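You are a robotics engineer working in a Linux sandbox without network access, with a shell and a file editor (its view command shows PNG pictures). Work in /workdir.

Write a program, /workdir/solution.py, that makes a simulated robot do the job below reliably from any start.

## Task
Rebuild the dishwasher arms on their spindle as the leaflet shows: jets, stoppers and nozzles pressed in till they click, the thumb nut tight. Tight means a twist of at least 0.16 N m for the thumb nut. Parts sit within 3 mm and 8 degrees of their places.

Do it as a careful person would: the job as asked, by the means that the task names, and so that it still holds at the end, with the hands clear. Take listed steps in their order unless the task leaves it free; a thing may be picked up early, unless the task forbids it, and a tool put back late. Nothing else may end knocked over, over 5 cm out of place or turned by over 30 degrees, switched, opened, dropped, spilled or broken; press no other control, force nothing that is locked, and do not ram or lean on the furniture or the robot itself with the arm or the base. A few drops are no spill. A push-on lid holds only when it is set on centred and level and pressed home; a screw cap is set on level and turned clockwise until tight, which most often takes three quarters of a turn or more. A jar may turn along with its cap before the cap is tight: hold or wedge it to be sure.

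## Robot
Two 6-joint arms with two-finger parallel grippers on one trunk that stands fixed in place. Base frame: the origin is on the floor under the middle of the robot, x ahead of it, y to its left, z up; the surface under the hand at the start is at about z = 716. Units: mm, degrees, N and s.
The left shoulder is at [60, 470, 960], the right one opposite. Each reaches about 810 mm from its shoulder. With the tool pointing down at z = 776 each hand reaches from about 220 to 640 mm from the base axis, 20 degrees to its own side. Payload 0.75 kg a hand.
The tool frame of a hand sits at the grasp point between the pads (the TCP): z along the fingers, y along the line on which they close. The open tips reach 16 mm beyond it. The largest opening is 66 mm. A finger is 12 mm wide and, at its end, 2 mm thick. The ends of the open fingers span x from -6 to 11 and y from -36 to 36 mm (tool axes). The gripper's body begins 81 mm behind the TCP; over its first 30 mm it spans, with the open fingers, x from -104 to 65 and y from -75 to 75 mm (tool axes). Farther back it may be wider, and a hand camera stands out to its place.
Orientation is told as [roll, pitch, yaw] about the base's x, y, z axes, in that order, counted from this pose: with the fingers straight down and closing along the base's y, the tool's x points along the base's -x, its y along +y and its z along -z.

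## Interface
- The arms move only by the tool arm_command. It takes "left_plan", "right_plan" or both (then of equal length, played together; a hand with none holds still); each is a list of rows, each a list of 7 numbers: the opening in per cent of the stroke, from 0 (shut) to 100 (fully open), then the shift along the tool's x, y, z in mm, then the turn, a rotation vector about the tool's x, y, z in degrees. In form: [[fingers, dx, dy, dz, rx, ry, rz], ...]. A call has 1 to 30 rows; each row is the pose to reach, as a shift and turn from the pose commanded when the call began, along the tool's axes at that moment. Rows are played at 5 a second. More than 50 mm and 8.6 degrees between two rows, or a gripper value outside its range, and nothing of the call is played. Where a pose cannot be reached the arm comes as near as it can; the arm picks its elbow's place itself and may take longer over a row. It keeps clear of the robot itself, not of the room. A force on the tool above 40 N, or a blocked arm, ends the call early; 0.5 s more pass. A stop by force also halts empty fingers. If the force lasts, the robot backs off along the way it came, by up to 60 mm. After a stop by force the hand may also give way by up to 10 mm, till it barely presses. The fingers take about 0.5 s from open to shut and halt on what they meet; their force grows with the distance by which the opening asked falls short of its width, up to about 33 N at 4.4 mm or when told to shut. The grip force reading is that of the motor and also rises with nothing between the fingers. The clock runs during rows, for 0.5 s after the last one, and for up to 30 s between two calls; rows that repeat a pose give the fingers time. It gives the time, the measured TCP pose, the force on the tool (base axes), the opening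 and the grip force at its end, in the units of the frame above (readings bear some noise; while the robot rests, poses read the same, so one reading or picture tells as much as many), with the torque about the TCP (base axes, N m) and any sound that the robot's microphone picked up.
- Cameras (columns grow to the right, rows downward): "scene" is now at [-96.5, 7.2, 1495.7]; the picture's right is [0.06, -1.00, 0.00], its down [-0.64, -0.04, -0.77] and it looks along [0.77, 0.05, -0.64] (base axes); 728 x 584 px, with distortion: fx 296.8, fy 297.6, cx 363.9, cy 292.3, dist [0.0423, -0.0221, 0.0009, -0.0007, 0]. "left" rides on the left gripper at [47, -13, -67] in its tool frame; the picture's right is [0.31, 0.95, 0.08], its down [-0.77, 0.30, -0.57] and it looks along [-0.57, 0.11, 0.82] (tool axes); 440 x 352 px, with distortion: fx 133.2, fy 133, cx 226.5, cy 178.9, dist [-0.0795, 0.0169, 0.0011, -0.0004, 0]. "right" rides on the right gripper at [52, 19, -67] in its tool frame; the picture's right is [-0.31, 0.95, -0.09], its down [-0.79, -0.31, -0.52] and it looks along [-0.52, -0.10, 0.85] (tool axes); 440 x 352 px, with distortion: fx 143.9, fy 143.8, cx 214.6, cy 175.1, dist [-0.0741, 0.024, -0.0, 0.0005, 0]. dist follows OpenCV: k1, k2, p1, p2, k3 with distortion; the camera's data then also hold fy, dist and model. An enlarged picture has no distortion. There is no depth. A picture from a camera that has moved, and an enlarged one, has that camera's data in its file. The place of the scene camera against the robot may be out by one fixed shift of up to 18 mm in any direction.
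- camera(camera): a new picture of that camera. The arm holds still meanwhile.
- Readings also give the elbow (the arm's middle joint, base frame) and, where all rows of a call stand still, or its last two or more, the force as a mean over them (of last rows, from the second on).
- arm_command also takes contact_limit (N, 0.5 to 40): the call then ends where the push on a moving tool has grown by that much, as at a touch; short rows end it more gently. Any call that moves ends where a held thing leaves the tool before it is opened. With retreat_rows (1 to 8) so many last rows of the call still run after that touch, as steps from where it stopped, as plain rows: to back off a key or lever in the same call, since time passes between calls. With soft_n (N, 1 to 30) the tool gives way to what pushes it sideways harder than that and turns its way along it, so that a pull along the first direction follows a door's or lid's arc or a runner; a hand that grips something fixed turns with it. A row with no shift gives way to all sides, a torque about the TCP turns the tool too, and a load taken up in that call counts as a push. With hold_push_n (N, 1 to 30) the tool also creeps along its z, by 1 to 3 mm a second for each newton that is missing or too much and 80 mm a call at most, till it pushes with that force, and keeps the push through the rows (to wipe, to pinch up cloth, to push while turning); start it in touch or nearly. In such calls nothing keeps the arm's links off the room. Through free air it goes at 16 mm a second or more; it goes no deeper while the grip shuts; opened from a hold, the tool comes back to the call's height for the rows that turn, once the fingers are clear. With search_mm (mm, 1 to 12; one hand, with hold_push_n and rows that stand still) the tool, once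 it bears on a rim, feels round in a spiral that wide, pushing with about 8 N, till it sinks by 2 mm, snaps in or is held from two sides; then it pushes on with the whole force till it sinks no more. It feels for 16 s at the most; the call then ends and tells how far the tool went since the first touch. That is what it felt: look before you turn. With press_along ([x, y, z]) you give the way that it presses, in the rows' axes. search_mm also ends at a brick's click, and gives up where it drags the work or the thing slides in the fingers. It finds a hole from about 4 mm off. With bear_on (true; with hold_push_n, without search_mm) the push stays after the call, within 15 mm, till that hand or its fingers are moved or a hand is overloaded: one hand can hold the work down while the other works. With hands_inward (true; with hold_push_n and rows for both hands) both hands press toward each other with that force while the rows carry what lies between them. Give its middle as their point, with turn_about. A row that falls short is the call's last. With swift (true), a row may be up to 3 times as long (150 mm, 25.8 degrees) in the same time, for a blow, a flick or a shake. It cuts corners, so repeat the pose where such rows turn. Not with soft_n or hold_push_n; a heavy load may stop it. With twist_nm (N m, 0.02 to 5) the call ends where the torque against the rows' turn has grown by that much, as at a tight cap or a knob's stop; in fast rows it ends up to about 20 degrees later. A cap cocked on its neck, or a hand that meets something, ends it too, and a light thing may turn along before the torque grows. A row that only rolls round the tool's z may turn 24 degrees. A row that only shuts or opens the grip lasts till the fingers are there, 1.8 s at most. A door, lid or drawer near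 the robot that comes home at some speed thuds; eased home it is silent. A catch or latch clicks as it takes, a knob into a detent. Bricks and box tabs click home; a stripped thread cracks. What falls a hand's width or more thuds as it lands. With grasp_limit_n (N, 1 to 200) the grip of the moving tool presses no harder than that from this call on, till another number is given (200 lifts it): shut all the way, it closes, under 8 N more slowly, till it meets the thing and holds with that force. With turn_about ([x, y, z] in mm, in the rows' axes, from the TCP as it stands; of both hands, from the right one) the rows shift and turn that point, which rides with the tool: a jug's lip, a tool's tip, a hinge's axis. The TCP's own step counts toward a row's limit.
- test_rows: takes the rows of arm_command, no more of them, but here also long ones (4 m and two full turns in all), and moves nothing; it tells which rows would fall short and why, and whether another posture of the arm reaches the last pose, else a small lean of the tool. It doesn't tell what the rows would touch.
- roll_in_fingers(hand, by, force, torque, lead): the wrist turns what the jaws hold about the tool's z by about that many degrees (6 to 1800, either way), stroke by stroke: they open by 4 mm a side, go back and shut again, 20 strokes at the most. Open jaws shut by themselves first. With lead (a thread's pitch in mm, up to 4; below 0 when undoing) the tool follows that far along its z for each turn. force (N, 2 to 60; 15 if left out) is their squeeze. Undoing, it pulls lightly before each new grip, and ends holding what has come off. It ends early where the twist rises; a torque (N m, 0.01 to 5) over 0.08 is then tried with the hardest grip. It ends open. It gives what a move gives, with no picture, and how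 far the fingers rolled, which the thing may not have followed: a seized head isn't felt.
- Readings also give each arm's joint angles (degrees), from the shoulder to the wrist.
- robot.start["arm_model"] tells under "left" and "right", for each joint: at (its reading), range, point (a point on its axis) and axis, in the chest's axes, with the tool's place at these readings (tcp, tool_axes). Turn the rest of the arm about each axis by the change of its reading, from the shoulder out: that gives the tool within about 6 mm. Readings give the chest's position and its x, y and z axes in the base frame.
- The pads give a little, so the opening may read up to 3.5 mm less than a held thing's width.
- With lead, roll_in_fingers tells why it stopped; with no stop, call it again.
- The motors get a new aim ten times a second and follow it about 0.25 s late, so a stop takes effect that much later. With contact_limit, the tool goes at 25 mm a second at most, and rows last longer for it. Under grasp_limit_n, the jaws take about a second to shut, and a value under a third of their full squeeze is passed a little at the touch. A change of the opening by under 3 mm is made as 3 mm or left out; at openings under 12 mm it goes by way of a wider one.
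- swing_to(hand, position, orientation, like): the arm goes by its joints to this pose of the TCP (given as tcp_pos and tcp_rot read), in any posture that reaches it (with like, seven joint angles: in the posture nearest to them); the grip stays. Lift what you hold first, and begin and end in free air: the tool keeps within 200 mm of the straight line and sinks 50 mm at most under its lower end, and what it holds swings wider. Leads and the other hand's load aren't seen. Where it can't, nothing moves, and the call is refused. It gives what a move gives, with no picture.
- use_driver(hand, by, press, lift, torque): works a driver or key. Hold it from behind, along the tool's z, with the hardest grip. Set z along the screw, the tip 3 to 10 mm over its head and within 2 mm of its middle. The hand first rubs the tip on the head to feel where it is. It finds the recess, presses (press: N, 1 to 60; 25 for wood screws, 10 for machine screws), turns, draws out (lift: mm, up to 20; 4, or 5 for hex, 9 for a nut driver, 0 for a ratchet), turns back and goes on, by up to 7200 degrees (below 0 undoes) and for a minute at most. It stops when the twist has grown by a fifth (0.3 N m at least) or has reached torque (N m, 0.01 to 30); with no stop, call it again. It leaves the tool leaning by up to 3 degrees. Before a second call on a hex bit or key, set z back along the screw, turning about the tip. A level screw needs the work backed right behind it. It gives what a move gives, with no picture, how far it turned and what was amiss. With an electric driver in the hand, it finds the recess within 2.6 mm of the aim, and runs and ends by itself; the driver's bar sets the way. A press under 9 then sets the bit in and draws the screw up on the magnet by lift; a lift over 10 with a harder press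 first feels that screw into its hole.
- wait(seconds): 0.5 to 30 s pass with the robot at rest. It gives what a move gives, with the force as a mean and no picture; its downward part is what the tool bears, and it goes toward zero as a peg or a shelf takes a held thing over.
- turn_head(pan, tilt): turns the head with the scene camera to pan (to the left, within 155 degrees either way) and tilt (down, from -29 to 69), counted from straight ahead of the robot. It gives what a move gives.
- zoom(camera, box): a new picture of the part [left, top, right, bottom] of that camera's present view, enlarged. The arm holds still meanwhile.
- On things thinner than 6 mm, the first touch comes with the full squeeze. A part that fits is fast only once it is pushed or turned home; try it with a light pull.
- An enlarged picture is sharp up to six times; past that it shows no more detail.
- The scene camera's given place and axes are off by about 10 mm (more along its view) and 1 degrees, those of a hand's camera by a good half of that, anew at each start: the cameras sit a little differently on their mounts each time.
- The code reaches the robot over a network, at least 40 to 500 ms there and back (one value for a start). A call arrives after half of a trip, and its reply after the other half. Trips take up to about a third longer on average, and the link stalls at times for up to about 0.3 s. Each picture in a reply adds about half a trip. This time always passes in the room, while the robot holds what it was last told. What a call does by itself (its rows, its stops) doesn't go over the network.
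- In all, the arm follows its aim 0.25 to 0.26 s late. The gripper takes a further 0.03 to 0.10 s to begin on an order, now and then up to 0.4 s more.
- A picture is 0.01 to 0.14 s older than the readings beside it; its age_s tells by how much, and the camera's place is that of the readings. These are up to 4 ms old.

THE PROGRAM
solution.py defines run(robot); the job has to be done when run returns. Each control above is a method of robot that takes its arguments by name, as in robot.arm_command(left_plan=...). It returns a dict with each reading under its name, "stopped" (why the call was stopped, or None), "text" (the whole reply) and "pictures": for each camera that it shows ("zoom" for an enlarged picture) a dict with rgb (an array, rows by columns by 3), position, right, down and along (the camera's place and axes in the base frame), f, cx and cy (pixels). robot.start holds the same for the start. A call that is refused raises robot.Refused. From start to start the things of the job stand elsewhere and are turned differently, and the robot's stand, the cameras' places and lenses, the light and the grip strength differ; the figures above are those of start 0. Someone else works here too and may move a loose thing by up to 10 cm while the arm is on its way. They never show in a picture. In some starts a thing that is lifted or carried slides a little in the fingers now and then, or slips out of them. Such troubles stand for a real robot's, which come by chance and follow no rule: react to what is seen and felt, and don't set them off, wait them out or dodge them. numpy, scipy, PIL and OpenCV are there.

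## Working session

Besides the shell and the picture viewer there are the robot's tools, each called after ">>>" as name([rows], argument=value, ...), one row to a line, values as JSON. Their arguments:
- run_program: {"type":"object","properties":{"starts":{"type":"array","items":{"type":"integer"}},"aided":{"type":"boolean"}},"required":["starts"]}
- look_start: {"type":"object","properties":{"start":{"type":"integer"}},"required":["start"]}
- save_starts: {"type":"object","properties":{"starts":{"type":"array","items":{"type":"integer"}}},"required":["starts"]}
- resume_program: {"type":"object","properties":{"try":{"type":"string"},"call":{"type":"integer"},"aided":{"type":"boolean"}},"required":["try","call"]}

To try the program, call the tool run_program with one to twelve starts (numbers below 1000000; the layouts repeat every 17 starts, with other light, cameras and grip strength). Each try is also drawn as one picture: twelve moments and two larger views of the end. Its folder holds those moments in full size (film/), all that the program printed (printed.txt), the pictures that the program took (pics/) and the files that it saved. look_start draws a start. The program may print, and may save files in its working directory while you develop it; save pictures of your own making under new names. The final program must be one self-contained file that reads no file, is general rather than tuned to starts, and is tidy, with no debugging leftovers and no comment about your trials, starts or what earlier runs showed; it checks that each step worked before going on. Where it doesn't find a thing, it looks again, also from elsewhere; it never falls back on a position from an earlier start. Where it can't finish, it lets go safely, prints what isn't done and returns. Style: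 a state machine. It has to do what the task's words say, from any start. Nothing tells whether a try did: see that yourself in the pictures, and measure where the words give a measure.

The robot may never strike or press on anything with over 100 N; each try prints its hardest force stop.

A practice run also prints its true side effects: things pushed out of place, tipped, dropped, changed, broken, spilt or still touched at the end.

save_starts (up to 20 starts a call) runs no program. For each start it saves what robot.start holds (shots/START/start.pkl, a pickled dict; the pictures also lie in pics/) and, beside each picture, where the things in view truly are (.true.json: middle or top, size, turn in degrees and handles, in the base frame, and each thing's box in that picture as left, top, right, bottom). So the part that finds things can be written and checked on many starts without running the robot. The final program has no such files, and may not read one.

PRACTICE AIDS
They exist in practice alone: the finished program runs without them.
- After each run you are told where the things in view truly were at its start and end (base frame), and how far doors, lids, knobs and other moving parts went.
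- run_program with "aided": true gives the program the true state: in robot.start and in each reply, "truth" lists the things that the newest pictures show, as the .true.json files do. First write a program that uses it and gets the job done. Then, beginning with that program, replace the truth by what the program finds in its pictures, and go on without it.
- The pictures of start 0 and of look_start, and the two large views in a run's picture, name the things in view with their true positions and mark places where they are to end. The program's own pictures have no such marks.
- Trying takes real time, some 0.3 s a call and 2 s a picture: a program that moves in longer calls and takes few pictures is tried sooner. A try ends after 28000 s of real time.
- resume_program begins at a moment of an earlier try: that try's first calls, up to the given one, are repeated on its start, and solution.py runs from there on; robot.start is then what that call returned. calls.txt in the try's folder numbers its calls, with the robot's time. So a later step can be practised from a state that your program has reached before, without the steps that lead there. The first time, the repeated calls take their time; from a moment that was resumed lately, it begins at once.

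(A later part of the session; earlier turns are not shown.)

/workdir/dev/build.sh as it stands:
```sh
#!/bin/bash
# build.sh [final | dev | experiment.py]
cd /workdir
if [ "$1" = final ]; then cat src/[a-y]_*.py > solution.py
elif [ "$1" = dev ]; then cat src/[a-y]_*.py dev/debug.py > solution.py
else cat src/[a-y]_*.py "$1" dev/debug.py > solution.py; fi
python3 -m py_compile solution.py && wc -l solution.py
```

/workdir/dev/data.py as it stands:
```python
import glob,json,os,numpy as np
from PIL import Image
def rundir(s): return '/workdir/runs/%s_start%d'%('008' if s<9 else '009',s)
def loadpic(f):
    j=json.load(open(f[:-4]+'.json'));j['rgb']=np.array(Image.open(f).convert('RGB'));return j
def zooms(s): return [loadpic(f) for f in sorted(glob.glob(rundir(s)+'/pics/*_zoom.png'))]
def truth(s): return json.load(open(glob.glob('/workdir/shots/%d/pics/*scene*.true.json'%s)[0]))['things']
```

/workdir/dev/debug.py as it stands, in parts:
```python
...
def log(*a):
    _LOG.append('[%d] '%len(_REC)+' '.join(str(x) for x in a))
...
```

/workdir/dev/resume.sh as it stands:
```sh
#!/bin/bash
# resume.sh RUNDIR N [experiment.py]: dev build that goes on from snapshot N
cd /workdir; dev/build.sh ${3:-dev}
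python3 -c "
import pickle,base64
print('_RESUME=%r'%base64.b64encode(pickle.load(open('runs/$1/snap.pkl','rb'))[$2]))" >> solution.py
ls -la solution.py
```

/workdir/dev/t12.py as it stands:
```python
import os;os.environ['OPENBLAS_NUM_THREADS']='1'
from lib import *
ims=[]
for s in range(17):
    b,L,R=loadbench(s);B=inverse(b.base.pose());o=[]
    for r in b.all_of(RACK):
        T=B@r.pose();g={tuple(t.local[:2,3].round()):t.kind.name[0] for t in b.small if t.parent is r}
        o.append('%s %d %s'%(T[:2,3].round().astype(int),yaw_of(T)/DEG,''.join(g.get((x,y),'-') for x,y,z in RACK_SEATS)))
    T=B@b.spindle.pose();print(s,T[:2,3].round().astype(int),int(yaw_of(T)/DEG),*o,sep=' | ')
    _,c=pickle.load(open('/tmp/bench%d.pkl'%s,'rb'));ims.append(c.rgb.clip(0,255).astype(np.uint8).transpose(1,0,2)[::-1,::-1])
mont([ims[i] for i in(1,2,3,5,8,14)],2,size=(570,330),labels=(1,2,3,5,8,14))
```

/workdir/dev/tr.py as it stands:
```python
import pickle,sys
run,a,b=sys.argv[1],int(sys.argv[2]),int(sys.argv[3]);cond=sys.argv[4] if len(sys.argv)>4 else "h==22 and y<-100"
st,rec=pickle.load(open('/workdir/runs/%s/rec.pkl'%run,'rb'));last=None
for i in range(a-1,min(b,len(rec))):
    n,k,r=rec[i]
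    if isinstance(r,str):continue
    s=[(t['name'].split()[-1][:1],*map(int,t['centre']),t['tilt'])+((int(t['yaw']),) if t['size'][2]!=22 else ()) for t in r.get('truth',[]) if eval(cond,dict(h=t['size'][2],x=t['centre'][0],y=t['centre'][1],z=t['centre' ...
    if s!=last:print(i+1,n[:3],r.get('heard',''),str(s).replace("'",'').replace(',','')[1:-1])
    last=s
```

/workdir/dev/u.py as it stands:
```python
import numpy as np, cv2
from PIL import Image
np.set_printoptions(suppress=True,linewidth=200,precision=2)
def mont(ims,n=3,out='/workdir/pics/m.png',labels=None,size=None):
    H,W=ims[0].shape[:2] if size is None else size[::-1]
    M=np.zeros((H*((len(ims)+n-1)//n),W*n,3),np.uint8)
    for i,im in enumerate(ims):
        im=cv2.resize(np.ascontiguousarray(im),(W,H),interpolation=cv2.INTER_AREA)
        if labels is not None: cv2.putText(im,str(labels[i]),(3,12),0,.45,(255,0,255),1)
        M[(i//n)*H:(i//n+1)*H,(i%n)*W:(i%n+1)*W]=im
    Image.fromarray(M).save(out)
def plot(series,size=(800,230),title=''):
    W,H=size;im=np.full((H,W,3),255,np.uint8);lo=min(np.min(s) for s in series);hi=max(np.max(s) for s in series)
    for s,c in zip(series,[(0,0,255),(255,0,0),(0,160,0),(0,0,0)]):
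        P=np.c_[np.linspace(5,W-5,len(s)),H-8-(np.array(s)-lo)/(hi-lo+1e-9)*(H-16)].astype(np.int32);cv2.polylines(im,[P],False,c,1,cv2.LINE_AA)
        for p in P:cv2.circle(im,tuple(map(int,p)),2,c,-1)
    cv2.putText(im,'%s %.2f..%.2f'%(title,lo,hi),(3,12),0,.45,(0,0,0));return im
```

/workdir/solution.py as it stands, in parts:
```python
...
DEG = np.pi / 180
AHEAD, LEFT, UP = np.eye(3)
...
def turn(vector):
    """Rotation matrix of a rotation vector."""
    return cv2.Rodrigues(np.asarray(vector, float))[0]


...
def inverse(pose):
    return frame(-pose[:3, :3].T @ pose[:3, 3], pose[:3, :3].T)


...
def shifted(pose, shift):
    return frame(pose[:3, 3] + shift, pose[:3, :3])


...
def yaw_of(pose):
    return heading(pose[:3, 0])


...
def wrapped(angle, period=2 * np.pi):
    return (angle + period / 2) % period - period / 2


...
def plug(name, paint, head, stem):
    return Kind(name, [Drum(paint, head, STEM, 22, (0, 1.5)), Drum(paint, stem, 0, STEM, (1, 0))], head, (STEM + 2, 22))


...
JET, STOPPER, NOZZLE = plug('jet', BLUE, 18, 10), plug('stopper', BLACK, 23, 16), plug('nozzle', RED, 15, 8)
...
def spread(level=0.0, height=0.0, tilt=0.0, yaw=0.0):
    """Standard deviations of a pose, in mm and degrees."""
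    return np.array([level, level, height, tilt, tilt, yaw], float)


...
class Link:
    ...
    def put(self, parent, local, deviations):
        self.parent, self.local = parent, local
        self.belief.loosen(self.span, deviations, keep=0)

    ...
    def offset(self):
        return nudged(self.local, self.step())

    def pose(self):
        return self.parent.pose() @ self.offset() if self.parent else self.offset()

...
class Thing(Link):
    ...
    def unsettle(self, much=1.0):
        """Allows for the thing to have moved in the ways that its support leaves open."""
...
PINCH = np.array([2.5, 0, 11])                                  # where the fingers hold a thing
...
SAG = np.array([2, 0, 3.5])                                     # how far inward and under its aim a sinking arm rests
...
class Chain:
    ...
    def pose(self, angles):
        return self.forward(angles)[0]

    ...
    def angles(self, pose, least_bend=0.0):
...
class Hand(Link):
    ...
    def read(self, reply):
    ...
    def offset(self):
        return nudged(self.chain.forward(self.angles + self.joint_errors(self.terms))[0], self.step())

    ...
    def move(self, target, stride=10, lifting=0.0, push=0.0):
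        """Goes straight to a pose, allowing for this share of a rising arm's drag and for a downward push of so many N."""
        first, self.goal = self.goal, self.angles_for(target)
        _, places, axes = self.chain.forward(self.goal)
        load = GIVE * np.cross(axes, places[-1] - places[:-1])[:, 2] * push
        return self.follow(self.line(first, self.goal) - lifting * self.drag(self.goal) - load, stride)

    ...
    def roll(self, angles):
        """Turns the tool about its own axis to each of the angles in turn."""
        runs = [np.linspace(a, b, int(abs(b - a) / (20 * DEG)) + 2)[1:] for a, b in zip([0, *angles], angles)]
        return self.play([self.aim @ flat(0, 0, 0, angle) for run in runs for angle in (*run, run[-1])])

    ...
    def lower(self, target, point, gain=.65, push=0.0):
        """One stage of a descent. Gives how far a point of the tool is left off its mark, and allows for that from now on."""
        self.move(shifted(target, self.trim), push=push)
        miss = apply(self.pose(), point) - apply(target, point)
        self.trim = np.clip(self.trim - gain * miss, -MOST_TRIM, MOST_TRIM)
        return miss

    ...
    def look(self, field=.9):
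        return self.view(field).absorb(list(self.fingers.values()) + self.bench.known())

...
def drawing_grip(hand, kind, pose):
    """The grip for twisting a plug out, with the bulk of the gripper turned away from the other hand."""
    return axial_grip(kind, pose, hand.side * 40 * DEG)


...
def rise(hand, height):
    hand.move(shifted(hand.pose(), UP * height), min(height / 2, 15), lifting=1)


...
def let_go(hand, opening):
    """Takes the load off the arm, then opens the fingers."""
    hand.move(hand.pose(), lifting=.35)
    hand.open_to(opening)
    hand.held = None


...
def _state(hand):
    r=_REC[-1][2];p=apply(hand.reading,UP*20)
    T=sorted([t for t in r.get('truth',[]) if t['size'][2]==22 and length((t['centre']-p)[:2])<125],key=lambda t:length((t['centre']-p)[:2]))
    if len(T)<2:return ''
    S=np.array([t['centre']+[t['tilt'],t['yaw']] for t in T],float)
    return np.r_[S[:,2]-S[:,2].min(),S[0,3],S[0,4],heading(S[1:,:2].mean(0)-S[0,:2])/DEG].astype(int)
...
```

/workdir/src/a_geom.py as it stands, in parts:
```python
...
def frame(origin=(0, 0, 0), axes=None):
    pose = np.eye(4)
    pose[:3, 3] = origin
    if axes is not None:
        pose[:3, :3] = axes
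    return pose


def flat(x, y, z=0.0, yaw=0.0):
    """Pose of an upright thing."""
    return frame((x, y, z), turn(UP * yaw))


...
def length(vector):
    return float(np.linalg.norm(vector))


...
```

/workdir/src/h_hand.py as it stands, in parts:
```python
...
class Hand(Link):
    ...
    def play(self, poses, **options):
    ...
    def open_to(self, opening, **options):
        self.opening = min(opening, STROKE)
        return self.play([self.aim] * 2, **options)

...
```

View /workdir/runs/035_start16/film.png

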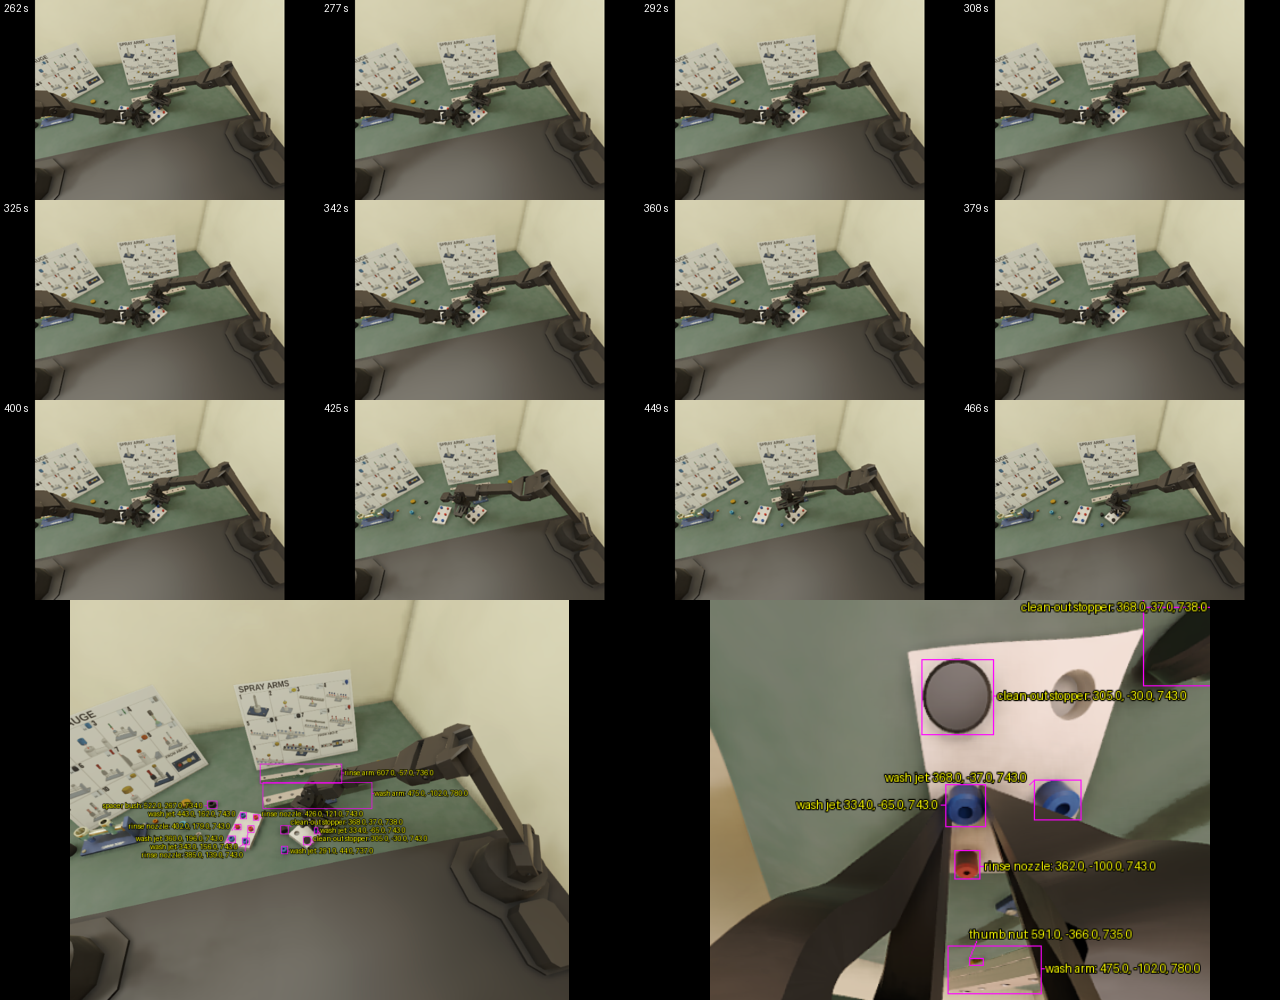

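```bash
cd /workdir; cat > dev/x14.py <<'EOF'

def _loose():
    r=_REC[-1][2]
    return [(t['name'].split()[-1][0],*map(int,t['centre']),t['tilt'],int(t['yaw'])) for t in r.get('truth',[]) if t['size'][2]==22 and t['centre'][1]<100 and (t['name'][-1]!='t' or length(np.array(t['centre'][:2])-(334,-65))<20)]
def _experiment(job):
    hand,helper,anchor,steady,rack,seat=job.job;A=hand.aim
    for n,(dz,style) in enumerate([(0,(6,10,15,22,200))]*4+[(-14,(6,10,15,22,200))]*4+[(-14,(6,200))]*4+[(0,(6,200))]*4+[(-14,(200,))]*4+[(0,(200,))]*4):
        try:
            hand.open_to(29);hand.play([A@frame((0,(-1)**n*5,dz))]*2);w=[]
            for f in style:hand.open_to(0,grasp_limit_n=f);w.append(hand.width)
            log('RES',dz,w,int(hand.force[2]),_loose())
        except Trouble:pass
EOF
dev/resume.sh 035_start16 179 dev/x14.py; grep -n "^41[5-9]" runs/035_start16/calls.txt
```

```text
1827 solution.py
-rw-r--r-- 1 agent agent 567809 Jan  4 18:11 solution.py
415:415 456.6 s arm_command
416:416 456.7 s zoom
417:417 457.6 s arm_command
418:418 463.4 s arm_command
419:419 464.3 s arm_command
```

>>> resume_program(try="035_start16", call=417, aided=true)

```text
start 16: the program ran to its end; ended at 604 s after 112 calls; force stops 0; side effects: arm nozzle rack is still touched; arm jet2 is still touched; picture: runs/036_start16/film.png
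truly, at the start (base frame, mm): thrust washer middle [630.0, 163.0, 729.0], turned -107.0 degrees; wash arm middle [556.0, -108.0, 739.0], turned -87.0 degrees; spacer bush middle [522.0, 267.0, 734.0], turned -75.0 degrees; rinse arm middle [607.0, -57.0, 736.0], turned -89.0 degrees; wash jet middle [360.0, 196.0, 743.0], turned 104.0 degrees; wash jet middle [390.0, -333.0, 743.0], turned 129.0 degrees; wash jet middle [364.0, -390.0, 743.0], turned 3.0 degrees; wash jet middle [343.0, 156.0, 743.0], turned -109.0 degrees; wash jet middle [443.0, 162.0, 743.0], turned 9.0 degrees; wash jet middle [406.0, -374.0, 743.0], turned 95.0 degrees; clean-out stopper middle [432.0, -317.0, 743.0], turned -134.0 degrees; clean-out stopper middle [448.0, -358.0, 743.0], turned -44.0 degrees; rinse nozzle middle [348.0, -349.0, 743.0], turned 106.0 degrees; rinse nozzle middle [402.0, 179.0, 743.0], turned -152.0 degrees; rinse nozzle middle [385.0, 138.0, 743.0], turned -132.0 degrees; rinse nozzle middle [426.0, 121.0, 743.0], turned -32.0 degrees
truly, at the end (base frame, mm): wash arm middle [475.0, -102.0, 780.0], turned -84.0 degrees; spacer bush middle [522.0, 267.0, 734.0], turned -75.0 degrees; rinse arm middle [607.0, -57.0, 736.0], turned -89.0 degrees; wash jet middle [360.0, 196.0, 743.0], turned 104.0 degrees; wash jet middle [336.0, -67.0, 743.0], turned -120.0 degrees; wash jet middle [291.0, 44.0, 737.0], turned -15.0 degrees; wash jet middle [343.0, 156.0, 743.0], turned -109.0 degrees; wash jet middle [443.0, 162.0, 743.0], turned 9.0 degrees; wash jet middle [367.0, -36.0, 743.0], turned -150.0 degrees; clean-out stopper middle [304.0, -35.0, 743.0], turned -1.0 degrees; clean-out stopper middle [376.0, 20.0, 738.0], turned -65.0 degrees; rinse nozzle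 middle [360.0, -98.0, 744.0], turned 177.0 degrees; rinse nozzle middle [402.0, 179.0, 743.0], turned -152.0 degrees; rinse nozzle middle [385.0, 138.0, 743.0], turned -132.0 degrees; rinse nozzle middle [426.0, 121.0, 743.0], turned -32.0 degrees; thumb nut middle [591.0, -366.0, 735.0], turned -51.0 degrees
```

```bash
cd /workdir; dev/sm 036 | tr -d "'"
```

```text
036_start16
[7] 0 [17.2 17.2 17.0 16.8 16.6] 6 [(j 337 -63 743 0 -128) (s 309 -27 743 0 -69) (s 345 -1 743 0 30) (n 363 -99 743 0 -159)]
[14] 0 [26.5 25.3 17.0 16.8 16.6] 7 [(j 332 -68 743 0 -130) (s 307 -30 743 0 -74) (s 371 8 737 68 61) (n 358 -103 743 0 -158)]
[21] 0 [17.5 17.0 17.0 16.8 16.6] 6 [(j 337 -62 743 0 -130) (s 312 -25 743 0 -74) (s 376 20 738 90 -65) (n 362 -98 743 0 -158)]
[28] 0 [24.2 17.5 17.0 16.8 16.6] 5 [(j 333 -68 743 0 -128) (s 306 -32 743 0 -73) (s 376 20 738 90 -65) (n 361 -105 743 0 -160)]
[35] -14 [17.2 16.8 16.8 16.6 16.3] 2 [(j 336 -66 743 0 -127) (s 308 -29 743 0 -78) (s 376 20 738 90 -65) (n 363 -100 743 0 -156)]
[42] -14 [17.5 17.2 17.0 16.8 16.6] 0 [(j 328 -75 743 0 -125) (s 300 -40 743 0 -77) (s 376 20 738 90 -65) (n 357 -109 743 0 -154)]
[49] -14 [17.2 16.8 16.8 16.6 16.3] 3 [(j 336 -65 743 0 -126) (s 307 -30 743 0 -78) (s 376 20 738 90 -65) (n 362 -101 743 0 -156)]
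[56] -14 [17.7 17.2 17.0 16.8 16.6] 0 [(j 330 -73 743 0 -126) (s 301 -37 743 0 -78) (s 376 20 738 90 -65) (n 358 -107 743 0 -156)]
[60] -14 [17.2 16.3] 4 [(j 336 -65 743 0 -128) (s 309 -29 743 0 -76) (s 376 20 738 90 -65) (n 363 -101 743 0 -163)]
[64] -14 [17.5 16.8] 0 [(j 328 -76 743 0 -127) (s 300 -40 743 0 -75) (s 376 20 738 90 -65) (n 356 -111 743 0 -162)]
[68] -14 [17.0 16.3] 4 [(j 336 -66 743 0 -128) (s 309 -30 743 0 -76) (s 376 20 738 90 -65) (n 363 -102 743 0 -164)]
[72] -14 [17.2 16.8] 0 [(j 329 -74 743 0 -127) (s 301 -38 743 0 -76) (s 376 20 738 90 -65) (n 357 -109 743 0 -163)]
[76] 0 [17.5 16.6] 6 [(j 336 -65 743 0 -127) (s 308 -29 743 0 -77) (s 376 20 738 90 -65) (n 362 -101 743 0 -164)]
[80] 0 [17.2 16.6] 5 [(j 333 -68 743 0 -127) (s 306 -32 743 0 -81) (s 376 20 738 90 -65) (n 360 -104 743 0 -159)]
[84] 0 [17.2 16.6] 6 [(j 337 -64 743 0 -125) (s 308 -29 743 0 -79) (s 376 20 738 90 -65) (n 366 -98 743 0 -153)]
[88] 0 [17.9 16.3] 4 [(j 333 -69 743 0 -124) (s 304 -34 743 0 -87) (s 376 20 738 90 -65) (n 363 -103 743 0 -152)]
[91] -14 [16.3] 3 [(j 336 -66 743 0 -122) (s 306 -32 743 0 -86) (s 376 20 738 90 -65) (n 367 -99 743 0 -153)]
[94] -14 [16.6] 0 [(j 330 -73 743 0 -122) (s 300 -40 743 0 -84) (s 376 20 738 90 -65) (n 361 -106 743 0 -152)]
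[97] -14 [16.3] 4 [(j 336 -66 743 0 -123) (s 307 -32 743 0 -94) (s 376 20 738 90 -65) (n 366 -100 743 0 -153)]
[100] -14 [16.6] 0 [(j 330 -74 743 0 -122) (s 300 -40 743 0 -86) (s 376 20 738 90 -65) (n 361 -107 743 0 -149)]
[103] 0 [16.3] 8 [(j 339 -62 743 0 -122) (s 302 -36 744 0 4) (s 376 20 738 90 -65) (n 370 -95 743 0 -128)]
[106] 0 [16.1] 7 [(j 337 -66 743 0 -120) (s 305 -34 743 0 7) (s 376 20 738 90 -65) (n 368 -98 743 0 -102)]
[109] 0 [16.1] 7 [(j 340 -62 743 0 -120) (s 308 -30 743 0 7) (s 376 20 738 90 -65) (n 362 -91 744 1 -94)]
[112] 0 [16.1] 5 [(j 336 -67 743 0 -120) (s 304 -35 743 0 -1) (s 376 20 738 90 -65) (n 361 -98 744 3 -180)]
```

```bash
cd /workdir; dev/build.sh dev; python3 dev/t12.py; cat dev/t11.py; cat dev/lib.py
```

```text
1815 solution.py
0 | [ 497 -121] | -87 | [424 175] -19 ssnjjj | [ 420 -399] -24 nnjnjj
1 | [468 -95] | -86 | [363 150] -130 jjjnjn | [ 385 -389] -158 ssnnjj
2 | [ 465 -179] | -94 | [395 118] -157 jnjjjj | [ 381 -453] -131 ssjnnn
3 | [408 -97] | -87 | [298 178] -179 jjnn-n | [ 379 -378] -143 ssjjjn
4 | [ 481 -140] | -92 | [421 183] -4 njjjjj | [ 437 -447] -9 nnnjss
5 | [ 466 -156] | -92 | [ 343 -470] -168 jjjnjn | [398  34] -30 jjnnss
6 | [ 460 -159] | -92 | [474 105] -156 jjnnjj | [ 445 -463] -149 ssnjjn
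7 | [ 467 -169] | -93 | [380 111] -13 ssnjjn | [ 460 -413] -45 jnnjjj
8 | [ 474 -127] | -87 | [ 473 -384] -157 jnnjnj | [348 176] -134 ssnjjj
9 | [ 406 -186] | -97 | [362  58] -36 jnnjjj | [ 357 -487] -138 ssnjnj
10 | [ 458 -156] | -93 | [373 148] -160 jjjnjn | [ 403 -382] -135 ssnjnj
11 | [ 447 -196] | -97 | [ 314 -448] -156 njnnnj | [382  67] -167 ssjjjj
12 | [ 467 -153] | -93 | [406  95] -155 jnjnjj | [ 464 -437] -172 ssnjjn
13 | [ 483 -161] | -93 | [415  87] -162 njjjnn | [ 361 -351] -16 jjnjss
14 | [ 453 -164] | -94 | [400  71] -134 jjnnjj | [ 409 -433] -6 nnjjss
15 | [ 465 -160] | -94 | [420 113] -44 njnjnn | [ 394 -384] -170 ssjjjj
16 | [ 475 -103] | -84 | [394 159] -22 jjnnnj | [ 398 -354] -158 ssjjnj
import os;os.environ['OPENBLAS_NUM_THREADS']='1'
from lib import *
import lib
lib.log=lambda *a:print(*a[1:],end=' ')
for s in range(17):
    b,L,R=loadbench(s);rack=b.all_of(STOPPER)[0].parent;t0=time.time()
    b.wash_arm.put(b.spindle,frame(UP*41),spread());b.small[0].put(b.spindle,frame(UP*35),spread())
    h,o=(L,R) if rack.pose()[1,3]>-100 else (R,L)
    jet=min((t for t in b.all_of(JET) if t.parent is rack),key=lambda t:t.pose()[1,3]);rel=Relief(b,rack)
    J=[t for t in b.all_of(JET) if t.parent is rack];st=stations(h,o,rack,J,rel)
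    if not st:print(s,'none');continue
    p=best_plan([h],JET,jet.pose(),[(w,[g]) for w,al in grips(JET,jet.pose()) for g in al],[st[0]@jet.local],Relief(b,jet))
    w=best_way(rack.pose(),st[0],rel)
    print(s,h.name[0],st[0][:2,3],int(yaw_of(st[0])/DEG),[(int(c),int(lean_of(g)/DEG+.1),*(o.angles_for(g)/DEG).astype(int)[3:5].tolist()) for c,_,g in steadying(o,rack,st[0],J,rel).values()],'plan %.1f lean %.0f'%(p.cost,lean_of(jet.pose()@p.hold)/DEG),'way',len(w),'%.1f'%way_cost(w,rel),'%.0fs'%(time.time()-t0))
import glob,sys,pickle,time
sys.path.insert(0,'/workdir/dev')
from u import *
from data import *
for _f in sorted(glob.glob('/workdir/src/[a-y]_*.py')): exec(compile(open(_f).read(),_f,'exec'))
def drawv(view,things=None,k=2):
    things=[t for t in view.things if t.found] if things is None else things
    o=view.outline(things);im=cv2.resize(view.rgb.clip(0,255).astype(np.uint8),None,fx=k,fy=k,interpolation=cv2.INTER_CUBIC)
    if len(o.pixels):
        e,c=view.nearest_edges(o,2)
        for p,a,b in zip(o.pixels,e,c): cv2.circle(im,tuple(((p+.5)*k*16-8).astype(int)),14,(0,255,0) if b>.5 and abs(a)<1.2 else (255,0,0),-1,cv2.LINE_AA,4)
    return im
def recpics(d):
    st,rec=pickle.load(open(d+'/rec.pkl','rb'));fs=iter(sorted(glob.glob(d+'/pics/*_zoom.png'),key=lambda f:int(os.path.basename(f).split('_')[0])))
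    return st,rec,{i+1:next(fs,None) for i,(n,k,r) in enumerate(rec) if n=='zoom'}
def loadbench(s):
    import __main__
    b,chart=pickle.load(open('/tmp/bench%d.pkl'%s,'rb'));K={k.name:k for k in globals().values() if isinstance(k,Kind)}
    for t in b.things:t.kind=K[t.kind.name.replace('tray','rack')]
    b.fingers=[];b.clutter=np.pad(b.clutter,((0,0),(30,0)));b.clutter[:,:65]=0
    b.robot=type('R',(),dict(start=pickle.load(open('/workdir/shots/%d/start.pkl'%s,'rb'))))
    tr={t['name']:np.array(t['centre']) for t in truth(s)};A=[];B=[]
    for t in(b.wash_arm,b.rinse_arm,b.small[0],b.small[1]):A.append(tr[t.kind.name][:2]);B.append(t.pose()[:2,3])
    A,B=np.array(A),np.array(B);a,c=(A-A.mean(0))@[1,1j],(B-B.mean(0))@[1,1j];R=turn(UP*np.angle((c*a.conj()).sum()))
    b.base.put(None,frame(np.r_[B.mean(0)-R[:2,:2]@A.mean(0),-truth(s)[0]['foot_top_z'][0]],R),spread())
    return b,Hand(b,'left'),Hand(b,'right')
```

```bash
cd /workdir; cat > dev/x15.py <<'EOF'

def _experiment(job):
    hand,helper,anchor,steady,rack,seat=job.job;plug=hand.held;out=3.5
    r=job.robot.wait(seconds=.5);hand.read(r);helper.read(r)
    hand.aim=_AIM;hand.goal=hand.angles
    def yaw():return _state(hand)[-2]
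    for dz,dx in [(0,-1),(0,2.5),(0,6),(2,6),(2,2.5),(2,-1),(4,-1),(4,2.5),(4,6),(7,2.5),(7,-1),(7,5),(0,-4),(0,2.5)]:
        try:
            let_go(hand,26);rise(hand,5);hand.trim=turn(UP*hand.angles[0])@SAG
            T=drawing_grip(hand,JET,rack.pose()@seat)@frame((1-dx,0,-dz))
            for h in (3,1.5,0):hand.lower(shifted(T,UP*h),PINCH)
            hand.open_to(0);hand.move(hand.pose(),lifting=.35)
            plug.put(rack,shifted(seat,UP*out),spread(.3,2,2));rack.unsettle();hand.look();out=plug.offset()[2,3]-6
            Y=[yaw()];W=[hand.width];P=(inverse(hand.pose())@plug.pose())[:3,3];Q=[];H=[yaw_of(hand.pose())/DEG]
            for a in(45,-90,45):r=hand.roll([a*DEG]);Y.append(yaw());W.append(hand.width);Q.append(int(100*r['right_ft_torque'][2]));H.append(yaw_of(hand.pose())/DEG)
            log('RES',round(out,1),P[::2],np.diff(Y),wrapped(np.diff(H),360).round(),Q,W,r['right_gripper_force'])
        except Trouble:pass
EOF
cat > dev/aim.py <<'EOF'
import pickle,sys,numpy as np
from scipy.spatial.transform import Rotation as R
def aim(runs,h):
    A=None
    def P(p,r):
        T=np.eye(4);T[:3,3]=p;T[:3,:3]=R.from_euler('xyz',r,degrees=True).as_matrix()@np.diag([-1,1,-1]);return T
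    for run,N in runs:
        for n,k,r in pickle.load(open('/workdir/runs/%s/rec.pkl'%run,'rb'))[1][:N]:
            if n=='swing_to' and k['hand']==h:A=P(k['position'],k['orientation'])
            if h+'_plan' in k:
                row=k[h+'_plan'][-1];S=np.eye(4);S[:3,3]=row[1:4];S[:3,:3]=R.from_rotvec(row[4:],degrees=True).as_matrix();A=A@S
                if r['stopped']:A=P(r[h+'_tcp_pos'],r[h+'_tcp_rot'])
    return A
if __name__=='__main__':print('_AIM=np.array(%r)'%aim(eval(sys.argv[1]),sys.argv[2]).tolist())
EOF
dev/resume.sh 029_start16 241 dev/x15.py; python3 dev/aim.py "[('029_start16',241),('035_start16',97)]" right >> solution.py; tail -1 solution.py | cut -c1-330
```

```text
1832 solution.py
-rw-r--r-- 1 agent agent 575675 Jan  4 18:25 solution.py
_AIM=np.array([[-0.8330085859557007, 0.5532497335792083, -0.0033805352572493005, 400.2507463398166], [0.5528959822895219, 0.8326665071937525, 0.03118526199768878, -79.47727764693695], [0.020068096376918306, 0.024108506637632008, -0.9995079046288289, 772.5594435168348], [0.0, 0.0, 0.0, 1.0]])
```

>>> resume_program(try="035_start16", call=338, aided=true)

```text
start 16: the program ran to its end; ended at 562 s after 167 calls; force stops 0; side effects: arm nozzle rack is still touched; arm plug2 is still touched; picture: runs/037_start16/film.png
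truly, at the start (base frame, mm): thrust washer middle [630.0, 163.0, 729.0], turned -107.0 degrees; wash arm middle [556.0, -108.0, 739.0], turned -87.0 degrees; spacer bush middle [522.0, 267.0, 734.0], turned -75.0 degrees; rinse arm middle [607.0, -57.0, 736.0], turned -89.0 degrees; wash jet middle [360.0, 196.0, 743.0], turned 104.0 degrees; wash jet middle [390.0, -333.0, 743.0], turned 129.0 degrees; wash jet middle [364.0, -390.0, 743.0], turned 3.0 degrees; wash jet middle [343.0, 156.0, 743.0], turned -109.0 degrees; wash jet middle [443.0, 162.0, 743.0], turned 9.0 degrees; wash jet middle [406.0, -374.0, 743.0], turned 95.0 degrees; clean-out stopper middle [432.0, -317.0, 743.0], turned -134.0 degrees; clean-out stopper middle [448.0, -358.0, 743.0], turned -44.0 degrees; rinse nozzle middle [348.0, -349.0, 743.0], turned 106.0 degrees; rinse nozzle middle [402.0, 179.0, 743.0], turned -152.0 degrees; rinse nozzle middle [385.0, 138.0, 743.0], turned -132.0 degrees; rinse nozzle middle [426.0, 121.0, 743.0], turned -32.0 degrees
truly, at the end (base frame, mm): wash arm middle [475.0, -102.0, 780.0], turned -84.0 degrees; spacer bush middle [522.0, 267.0, 734.0], turned -75.0 degrees; rinse arm middle [607.0, -57.0, 736.0], turned -89.0 degrees; wash jet middle [349.0, -68.0, 743.0], turned -109.0 degrees; wash jet middle [411.0, -56.0, 743.0], turned -169.0 degrees; wash jet middle [343.0, 156.0, 743.0], turned -109.0 degrees; wash jet middle [443.0, 162.0, 743.0], turned 9.0 degrees; wash jet middle [373.0, -31.0, 743.0], turned -139.0 degrees; clean-out stopper middle [312.0, -43.0, 743.0], turned -47.0 degrees; clean-out stopper middle [336.0, -7.0, 743.0], turned 30.0 degrees; rinse nozzle middle [386.0, -93.0, 743.0], turned -144.0 degrees; rinse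 nozzle middle [426.0, 121.0, 743.0], turned -32.0 degrees; nozzle block middle [361.0, -50.0, 734.0], turned 56.0 degrees; jet block middle [393.0, 159.0, 734.0], turned -113.0 degrees; leaflet middle [774.0, -91.0, 859.0], turned -86.0 degrees; gauge cap middle [546.0, 352.0, 734.0], turned -95.0 degrees
```

```bash
cd /workdir; dev/sm 037 | tr -d "'"
```

```text
037_start16
[13] 3.9 [0.9 22.7] [-19 50 -20] [-44 88 -42.] [13 -26 5] [16.3 16.1 16.3 16.3] 33.1
[25] 4.1 [0.2 22.4] [-17 50 -4] [-43 87 -42.] [15 -21 27] [16.3 16.1 15.6 11.5] 33.4
[37] 4 [3.6 22.6] [-11 43 -7] [-43 86 -42.] [28 -38 7] [16.3 16.6 16.3 14.7] 33.1
[48] TROUBLE the right arm stopped in row 4 (right hand): the held thing left the tool
[60] 9.8 [7.1 31.3] [0 1 0] [-44 89 -44.] [0 -5 7] [0.0 0.0 0.0 0.0] 24.3
[72] 9.8 [4.7 29.8] [1 0 0] [-44 89 -44.] [-3 -6 1] [0.0 0.0 0.0 0.0] 25.7
[84] 9.8 [-1.0 29.7] [1 0 0] [-45 88 -44.] [-1 0 2] [0.0 0.0 0.0 0.0] 25.4
[96] 1.3 [1.5 32.4] [-6 -334 333] [-43 87 -43.] [31 -15 30] [16.3 16.3 16.3 16.6] 33.2
[108] 1.3 [8.0 37.6] [0 0 0] [-45 89 -44.] [-4 1 6] [0.0 0.0 0.0 0.0] 24.3
[120] 0.6 [1.4 33.7] [353 -337 341] [-43 87 -42.] [16 -13 23] [16.3 16.3 16.3 16.3] 33.1
[132] 1.1 [-0.3 33.9] [351 -335 340] [-43 87 -42.] [18 -10 15] [16.1 16.3 16.1 16.3] 32.9
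[143] TROUBLE the right arm stopped in row 4 (right hand): the held thing left the tool
[155] -0 [1.1 38.7] [0 0 0] [-44 89 -44.] [3 -2 3] [0.0 0.0 0.0 0.0] 26.0
[167] -0.4 [1.2 38.7] [0 0 0] [-44 89 -44.] [-7 -4 5] [0.0 0.0 0.0 0.0] 26.4
```

```bash
cd /workdir; W=130 dev/sm 030 | head -14;  W=130 dev/sm 031 | head -14; W=130 dev/sm 032 | head -14; python3 dev/tr.py 037_start16 37 96 "h==22 and x>385 and -100<y<0 and name[-1]=='t'" | head -24; dev/lg 037_start16 48 58
```

```text
030_start16
[1] 0 [0 0 105 147] 4 [5 6 5.] [-3 0 -2] 16.6 29.9
[2] 10 [0 0 101 146] 14 [-8 -8 1.] [-9 3 -2] 16.6 31.0
[3] 20 [0 0 93 146] 10 [-0 -0 3.] [-10 4 -2] 16.6 30.9
[4] 40 [0 0 77 146] 10 [-8 -11 4.] [-10 0 -1] 16.3 30.0
[5] 20 [0 0 80 146] -16 [-2 -3 4.] [-9 -4 0] 16.1 29.6
[6] 0 [0 0 94 146] -1 [-7 -9 4.] [-7 -4 0] 16.3 29.6
[7] -20 [0 0 108 146] -34 [-5 -5 3.] [-8 -4 0] 16.3 30.4
[8] -40 [0 0 128 146] -5 [-6 -7 3.] [-7 -4 0] 16.1 29.9
[9] -20 [0 0 115 146] 7 [-5 -7 3.] [-10 -4 0] 16.3 30.1
[10] 0 [0 0 102 146] 33 [-3 -2 5.] [-10 -3 0] 16.3 30.2
[11] pull 0 [0 0 100 146] 17 [-4 -5 -9.] [-10 -4 1] 16.3 29.9
[12] pull 8 [1 1 100 146] 1 [-6 -9 -14.] [-10 -5 8] 16.3 30.5
[13] pull 14 [2 1 100 146] 1 [-2 -6 -16.] [-6 -3 12] 16.3 30.2
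031_start16
[5] z 0.2 [0 0 106 147] miss [-1.4 -1 -2.3] next one 3
[8] rose 1.7 [1 0 0 0 0 0 1 101 146] [14 14 -10.] 16.3
[13] z 0.9 [1 0 105 146] miss [0.2 -1.3 -1.8] next swift 3
 job=_load(_b64.b64decode(_RESUME));globals().get('_experiment',Job.run)(job)
032_start16
[5] z 0.2 [0 0 106 147] miss [-1.4 -1 -2.3] next one 3
[8] rose 1.8 [1 1 0 0 0 0 1 101 146] [13 13 -9.] 16.3
[13] z 0.9 [1 0 105 146] miss [0.1 -1.5 -1.8] next rock 4
[16] rose 13.2 [10 5 9 5 0 0 5 101 145] [-14 -17 -5.] 16.3
[17] end [11 5 10 5 0 0 5 101 144]
37 arm  
44 arm  (j 386 -83 747 0)
47 arm  (j 391 -80 747 1)
48 arm  
55 arm  (j 392 -77 746 1)
56 arm  (j 393 -77 746 1)
57 zoo  (j 393 -77 746 0)
61 arm  (j 393 -78 746 0)
65 arm  (j 393 -77 746 0)
66 arm  (j 393 -77 745 1)
67 arm  (j 404 -68 745 1)
68 arm  (j 404 -68 745 0)
73 arm  (j 404 -69 745 0)
77 arm  (j 404 -69 745 1)
78 arm  (j 404 -68 744 1)
80 arm  (j 404 -68 744 0)
91 arm  (j 401 -71 744 0)
94 arm  (j 403 -70 744 0)
95 arm  (j 398 -73 744 0)
96 arm  (j 400 -72 744 0)
[48] r 4 [0 0 0 0] -> [398.1 -94.0 762.3] F [-9 -8 -1] w 0.0 stopped in row 4 (right hand): the held thing left the tool; the commanded pose is now the measured one 
[48] TROUBLE the right arm stopped in row 4 (right hand): the held thing left the tool; the commanded pose is now the measured one
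[49] r 2 [0 -1 4 -10] -> [398.8 -93.5 762.3] F [0 0 -5] w 0.0 
[50] r 2 [39 0 0 0] -> [399.3 -93.9 762.3] F [-4 -5 -6] w 26.0 
[51] r 10 [39 -3 8 -23] -> [404.4 -88.7 781.7] F [7 7 -7] w 26.0 
[52] r 4 [39 18 -7 27] -> [394.7 -80.4 776.8] F [1 1 5] w 26.0 
[53] r 2 [39 3 -5 9] -> [394.1 -80.6 775.7] F [9 6 14] w 26.2 
[54] r 2 [39 2 -5 9] -> [393.9 -80.8 775.5] F [9 5 22] w 26.2 
[55] r 2 [0 0 0 0] -> [394.9 -83.8 774.4] F [7 0 21] w 0.0 
[56] r 4 [0 -12 16 -34] -> [396.0 -83.3 774.8] F [9 9 -4] w 0.0 
[57] see spin:76 rack:100 jet:87 jet:100 jet:88 nozz:59 cam [-0.4 0.9 -0.1 -0.1 0. 0.2]
[58] r 2 [0 0 0 0] -> [395.5 -83.5 774.8] F [0 -2 -5] w 0.0 
```

```bash
cd /workdir; cat > dev/x16.py <<'EOF'

def _experiment(job):
    hand,helper,anchor,steady,rack,seat=job.job;plug=hand.held;out=0
    def see():
        plug.put(rack,shifted(seat,UP*out),spread(.3,2,2));rack.unsettle();hand.look();return plug.offset()[2,3]-6,(inverse(hand.pose())@plug.pose())[:3:2,3]
    for pull,pat in [(7,[0]*20),(7,[11,-11]*10),(7,[8,8,-8,-8]*5),(7,[11,11,-11,-11]*5),(7,[20,0,-20,0]*5),(7,[5,-5]*10),(12,[11,11,-11,-11]*5),(12,[11,-11]*10),(15,[0]*20),(7,[23,23,0,-23,-23,0]*3)]:
        try:
            let_go(hand,26);hand.trim=turn(UP*hand.angles[0])@SAG
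            for h in (0,0):hand.lower(drawing_grip(hand,JET,rack.pose()@seat),PINCH)
            hand.open_to(0);out,P=see();T=hand.pose();hand.move(T,25,lifting=1,push=-pull);A=hand.aim;t=_REC[-1][2]['time_s']
            r=hand.play([A@flat(0,0,0,a*DEG) for a in pat+[0]]);F=hand.force[2];rose=hand.pose()[2,3]-T[2,3];hand.move(hand.pose(),25,lifting=.35)
            o,Q=see()
            log('RES',pull,pat[:4],round(out,1),'->',round(o,1),P,Q,F,round(rose,1),_state(hand)[[0,-3,-2,-1]],round(r['time_s']-t,1));out=o
            if out>8.5:break
        except Trouble:break
EOF
dev/resume.sh 029_start16 241 dev/x16.py
```

```text
1830 solution.py
-rw-r--r-- 1 agent agent 575614 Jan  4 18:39 solution.py
```

>>> resume_program(try="029_start16", call=241, aided=true)

```text
start 16: the program ran to its end; ended at 390 s after 109 calls; force stops 0; side effects: arm nozzle rack is still touched; arm jet3 is still touched; arm plug2 is still touched; picture: runs/038_start16/film.png
truly, at the start (base frame, mm): thrust washer middle [630.0, 163.0, 729.0], turned -107.0 degrees; wash arm middle [556.0, -108.0, 739.0], turned -87.0 degrees; spacer bush middle [522.0, 267.0, 734.0], turned -75.0 degrees; rinse arm middle [607.0, -57.0, 736.0], turned -89.0 degrees; wash jet middle [360.0, 196.0, 743.0], turned 104.0 degrees; wash jet middle [390.0, -333.0, 743.0], turned 129.0 degrees; wash jet middle [364.0, -390.0, 743.0], turned 3.0 degrees; wash jet middle [343.0, 156.0, 743.0], turned -109.0 degrees; wash jet middle [443.0, 162.0, 743.0], turned 9.0 degrees; wash jet middle [406.0, -374.0, 743.0], turned 95.0 degrees; clean-out stopper middle [432.0, -317.0, 743.0], turned -134.0 degrees; clean-out stopper middle [448.0, -358.0, 743.0], turned -44.0 degrees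; rinse nozzle middle [348.0, -349.0, 743.0], turned 106.0 degrees; rinse nozzle middle [402.0, 179.0, 743.0], turned -152.0 degrees; rinse nozzle middle [385.0, 138.0, 743.0], turned -132.0 degrees; rinse nozzle middle [426.0, 121.0, 743.0], turned -32.0 degrees
truly, at the end (base frame, mm): wash arm middle [475.0, -102.0, 780.0], turned -84.0 degrees; spacer bush middle [522.0, 267.0, 734.0], turned -75.0 degrees; rinse arm middle [607.0, -57.0, 736.0], turned -89.0 degrees; wash jet middle [334.0, -66.0, 744.0], turned -129.0 degrees; wash jet middle [396.0, -76.0, 752.0], turned 130.0 degrees; wash jet middle [343.0, 156.0, 743.0], turned -109.0 degrees; wash jet middle [443.0, 162.0, 743.0], turned 9.0 degrees; wash jet middle [369.0, -40.0, 744.0], turned -159.0 degrees; clean-out stopper middle [307.0, -30.0, 743.0], turned -70.0 degrees; clean-out stopper middle [342.0, -4.0, 743.0], turned 31.0 degrees; rinse nozzle middle [429.0, -134.0, 734.0], turned -168.0 degrees; rinse nozzle middle [426.0, 121.0, 743.0], turned -32.0 degrees; nozzle block middle [351.0, -53.0, 735.0], turned 36.0 degrees; jet block middle [393.0, 159.0, 734.0], turned -113.0 degrees; leaflet middle [774.0, -91.0, 859.0], turned -86.0 degrees; gauge cap middle [546.0, 352.0, 734.0], turned -95.0 degrees
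```

```bash
cd /workdir; dev/sm 038 | tr -d "'"
```

```text
038_start16
[11] 7 [0 0 0 0] 0.2 -> 2 [-0.7 26.4] [-0.5 26.3] -11.4 3 [3 1 105 147] 5.5
[22] 7 [11 -11 11 -11] 1.1 -> 1.8 [-0.7 25.4] [-0.0 27.1] -12.3 2.9 [2 1 102 147] 5.4
[33] 7 [8 8 -8 -8] 1.6 -> 2.1 [0.0 25.0] [2.0 26.4 ] -13.7 2.3 [2 1 102 147] 5.4
[44] 7 [11 11 -11 -11] 2.1 -> 2.6 [1.7 24.6] [3.7 27.0] -11.1 3.3 [3 1 103 148] 5.5
[55] 7 [20 0 -20 0] 2.7 -> 2.7 [2.5 24.0] [6.3 27.6] -9 4.1 [3 0 103 149] 5.4
[66] 7 [5 -5 5 -5] 3.1 -> 4.2 [3.9 23.5] [4.2 23.8] -12.7 2 [5 1 107 149] 5.4
[77] 12 [11 11 -11 -11] 3.8 -> 4.8 [3.1 22.9] [5.2 26.4 ] -12.5 5.2 [5 1 105 150] 5.3
[88] 12 [11 -11 11 -11] 4.6 -> 6.1 [2.3 22.1] [3.2 23.1] -13.8 3.6 [16 1 104 149] 5.5
[99] 15 [0 0 0 0] 5.6 -> 6.6 [2.7 21.2 ] [2.7 21.2] -15.9 2 [16 0 110 150] 5.3
[109] 7 [23 23 0 -23] 6.4 -> 8.6 [2.6 20.3] [5.1 21.1] -10.4 4 [18 1 130 151] 4.4
```

```bash
cd /workdir; grep -l "wait" dev/x*.py; cat > dev/x17.py <<'EOF'

def _experiment(job):
    hand,helper,anchor,steady,rack,seat=job.job;plug=hand.held;z0=hand.reading[2,3];h0=helper.reading[2,3]
    for pull in (0,0,7,7,7,14,14,14,20,20,20,26,26):
        try:
            hand.move(hand.pose(),10,lifting=1,push=-pull);Z=[hand.reading[2,3]-z0]
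            for s in (2,4,8):r=job.robot.wait(seconds=s);hand.read(r);helper.read(r);Z.append(hand.reading[2,3]-z0)
            log('RES',pull,np.round(Z,1),hand.force.round(),helper.force[2],round(helper.reading[2,3]-h0,1),_state(hand),hand.width)
            if Z[-1]>13:break
        except Trouble:break
EOF
dev/resume.sh 029_start16 241 dev/x17.py
```

```text
dev/x15.py
1825 solution.py
-rw-r--r-- 1 agent agent 575078 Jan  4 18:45 solution.py
```

>>> resume_program(try="029_start16", call=241, aided=true)

```text
start 16: the program ran to its end; ended at 380 s after 28 calls; force stops 0; side effects: arm nozzle rack is still touched; arm jet3 is still touched; arm plug2 is still touched; picture: runs/039_start16/film.png
truly, at the start (base frame, mm): thrust washer middle [630.0, 163.0, 729.0], turned -107.0 degrees; wash arm middle [556.0, -108.0, 739.0], turned -87.0 degrees; spacer bush middle [522.0, 267.0, 734.0], turned -75.0 degrees; rinse arm middle [607.0, -57.0, 736.0], turned -89.0 degrees; wash jet middle [360.0, 196.0, 743.0], turned 104.0 degrees; wash jet middle [390.0, -333.0, 743.0], turned 129.0 degrees; wash jet middle [364.0, -390.0, 743.0], turned 3.0 degrees; wash jet middle [343.0, 156.0, 743.0], turned -109.0 degrees; wash jet middle [443.0, 162.0, 743.0], turned 9.0 degrees; wash jet middle [406.0, -374.0, 743.0], turned 95.0 degrees; clean-out stopper middle [432.0, -317.0, 743.0], turned -134.0 degrees; clean-out stopper middle [448.0, -358.0, 743.0], turned -44.0 degrees; rinse nozzle middle [348.0, -349.0, 743.0], turned 106.0 degrees; rinse nozzle middle [402.0, 179.0, 743.0], turned -152.0 degrees; rinse nozzle middle [385.0, 138.0, 743.0], turned -132.0 degrees; rinse nozzle middle [426.0, 121.0, 743.0], turned -32.0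 degrees
truly, at the end (base frame, mm): wash arm middle [475.0, -102.0, 780.0], turned -84.0 degrees; spacer bush middle [522.0, 267.0, 734.0], turned -75.0 degrees; rinse arm middle [607.0, -57.0, 736.0], turned -89.0 degrees; wash jet middle [326.0, -65.0, 743.0], turned -134.0 degrees; wash jet middle [392.0, -76.0, 768.0], turned 105.0 degrees; wash jet middle [343.0, 156.0, 743.0], turned -109.0 degrees; wash jet middle [443.0, 162.0, 743.0], turned 9.0 degrees; wash jet middle [364.0, -43.0, 743.0], turned -164.0 degrees; clean-out stopper middle [303.0, -27.0, 743.0], turned -74.0 degrees; clean-out stopper middle [341.0, -5.0, 743.0], turned 31.0 degrees; rinse nozzle middle [350.0, -104.0, 743.0], turned -166.0 degrees; rinse nozzle middle [426.0, 121.0, 743.0], turned -32.0 degrees; nozzle block middle [345.0, -54.0, 734.0], turned 31.0 degrees; jet block middle [393.0, 159.0, 734.0], turned -113.0 degrees; leaflet middle [774.0, -91.0, 859.0], turned -86.0 degrees; gauge cap middle [546.0, 352.0, 734.0], turned -95.0 degrees
```

```bash
cd /workdir; dev/sm 039 | tr -d "'"
```

```text
039_start16
[4] 0 [1.2 1.2 1.2 1.3] [-1 -1 -9.] 23.1 0 [1 0 0 0 0 0 0 105 146] 16.6
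[8] 0 [1.3 1.3 1.3 1.4] [2 2 -10.] 23 -0.1 [2 0 0 0 0 0 0 105 146] 16.6
[12] 7 [1.8 2.1 2.6 2.8] [-0 -0 -13.] 22.7 -0.1 [3 0 0 0 0 0 1 105 147] 16.6
[16] 7 [2.9 3.1 3.5 4 ] [3 2 -14.] 22.7 -0.1 [4 0 0 0 0 0 0 105 146] 16.6
[20] 7 [4 4.3 4.6 5.1] [1 1 -14.] 23.2 -0.1 [5 0 0 0 0 0 1 105 146] 16.6
[24] 14 [5.6 6.1 6.9 8.1] [4 3 -17.] 24.1 -0.1 [8 1 1 1 0 0 1 105 147] 16.6
[28] 14 [9.3 9.7 10.2 24.5] [-1 1 -8.] 22.6 -0.3 [25 0 0 0 0 0 1 105 153] 16.6
```

```bash
cd /workdir; for r in 023 024 025 026 027 028 029 030 031 032 033 034 035 036 037 038 039; do for d in runs/${r}_*; do echo -n "$(basename $d) $(stat -c %y $d/film.png | cut -c12-19) $(tail -1 $d/calls.txt | cut -d' ' -f1,2) | "; done; echo; done; nproc; ls runs/039_start16
```

```text
023_start5 00:00:00 118 153.7 | 023_start7 00:00:00 115 131.6 | 
024_start5 00:00:00 189 227.8 | 024_start7 00:00:00 184 185.6 | 
025_start15 00:00:00 133 192.2 | 025_start16 00:00:00 106 153.8 | 
026_start16 00:00:00 106 120.9 | 
027_start16 00:00:00 6 7.4 | 
028_start16 00:00:00 45 49.4 | 
029_start1 00:00:00 101 135.8 | 029_start16 00:00:00 249 281.0 | 
030_start16 00:00:00 255 277.3 | 
031_start16 00:00:00 256 279.6 | 
032_start16 00:00:00 258 284.3 | 
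033_start16 00:00:00 346 379.4 | 
034_start16 00:00:00 243 268.9 | 
035_start16 00:00:00 421 465.8 | 
036_start16 00:00:00 529 603.8 | 
037_start16 00:00:00 505 561.9 | 
038_start16 00:00:00 350 390.2 | 
039_start16 00:00:00 269 379.8 | 
2
calls.txt
film
film.png
log.txt
printed.txt
rec.pkl
snap.pkl
solution.py
```

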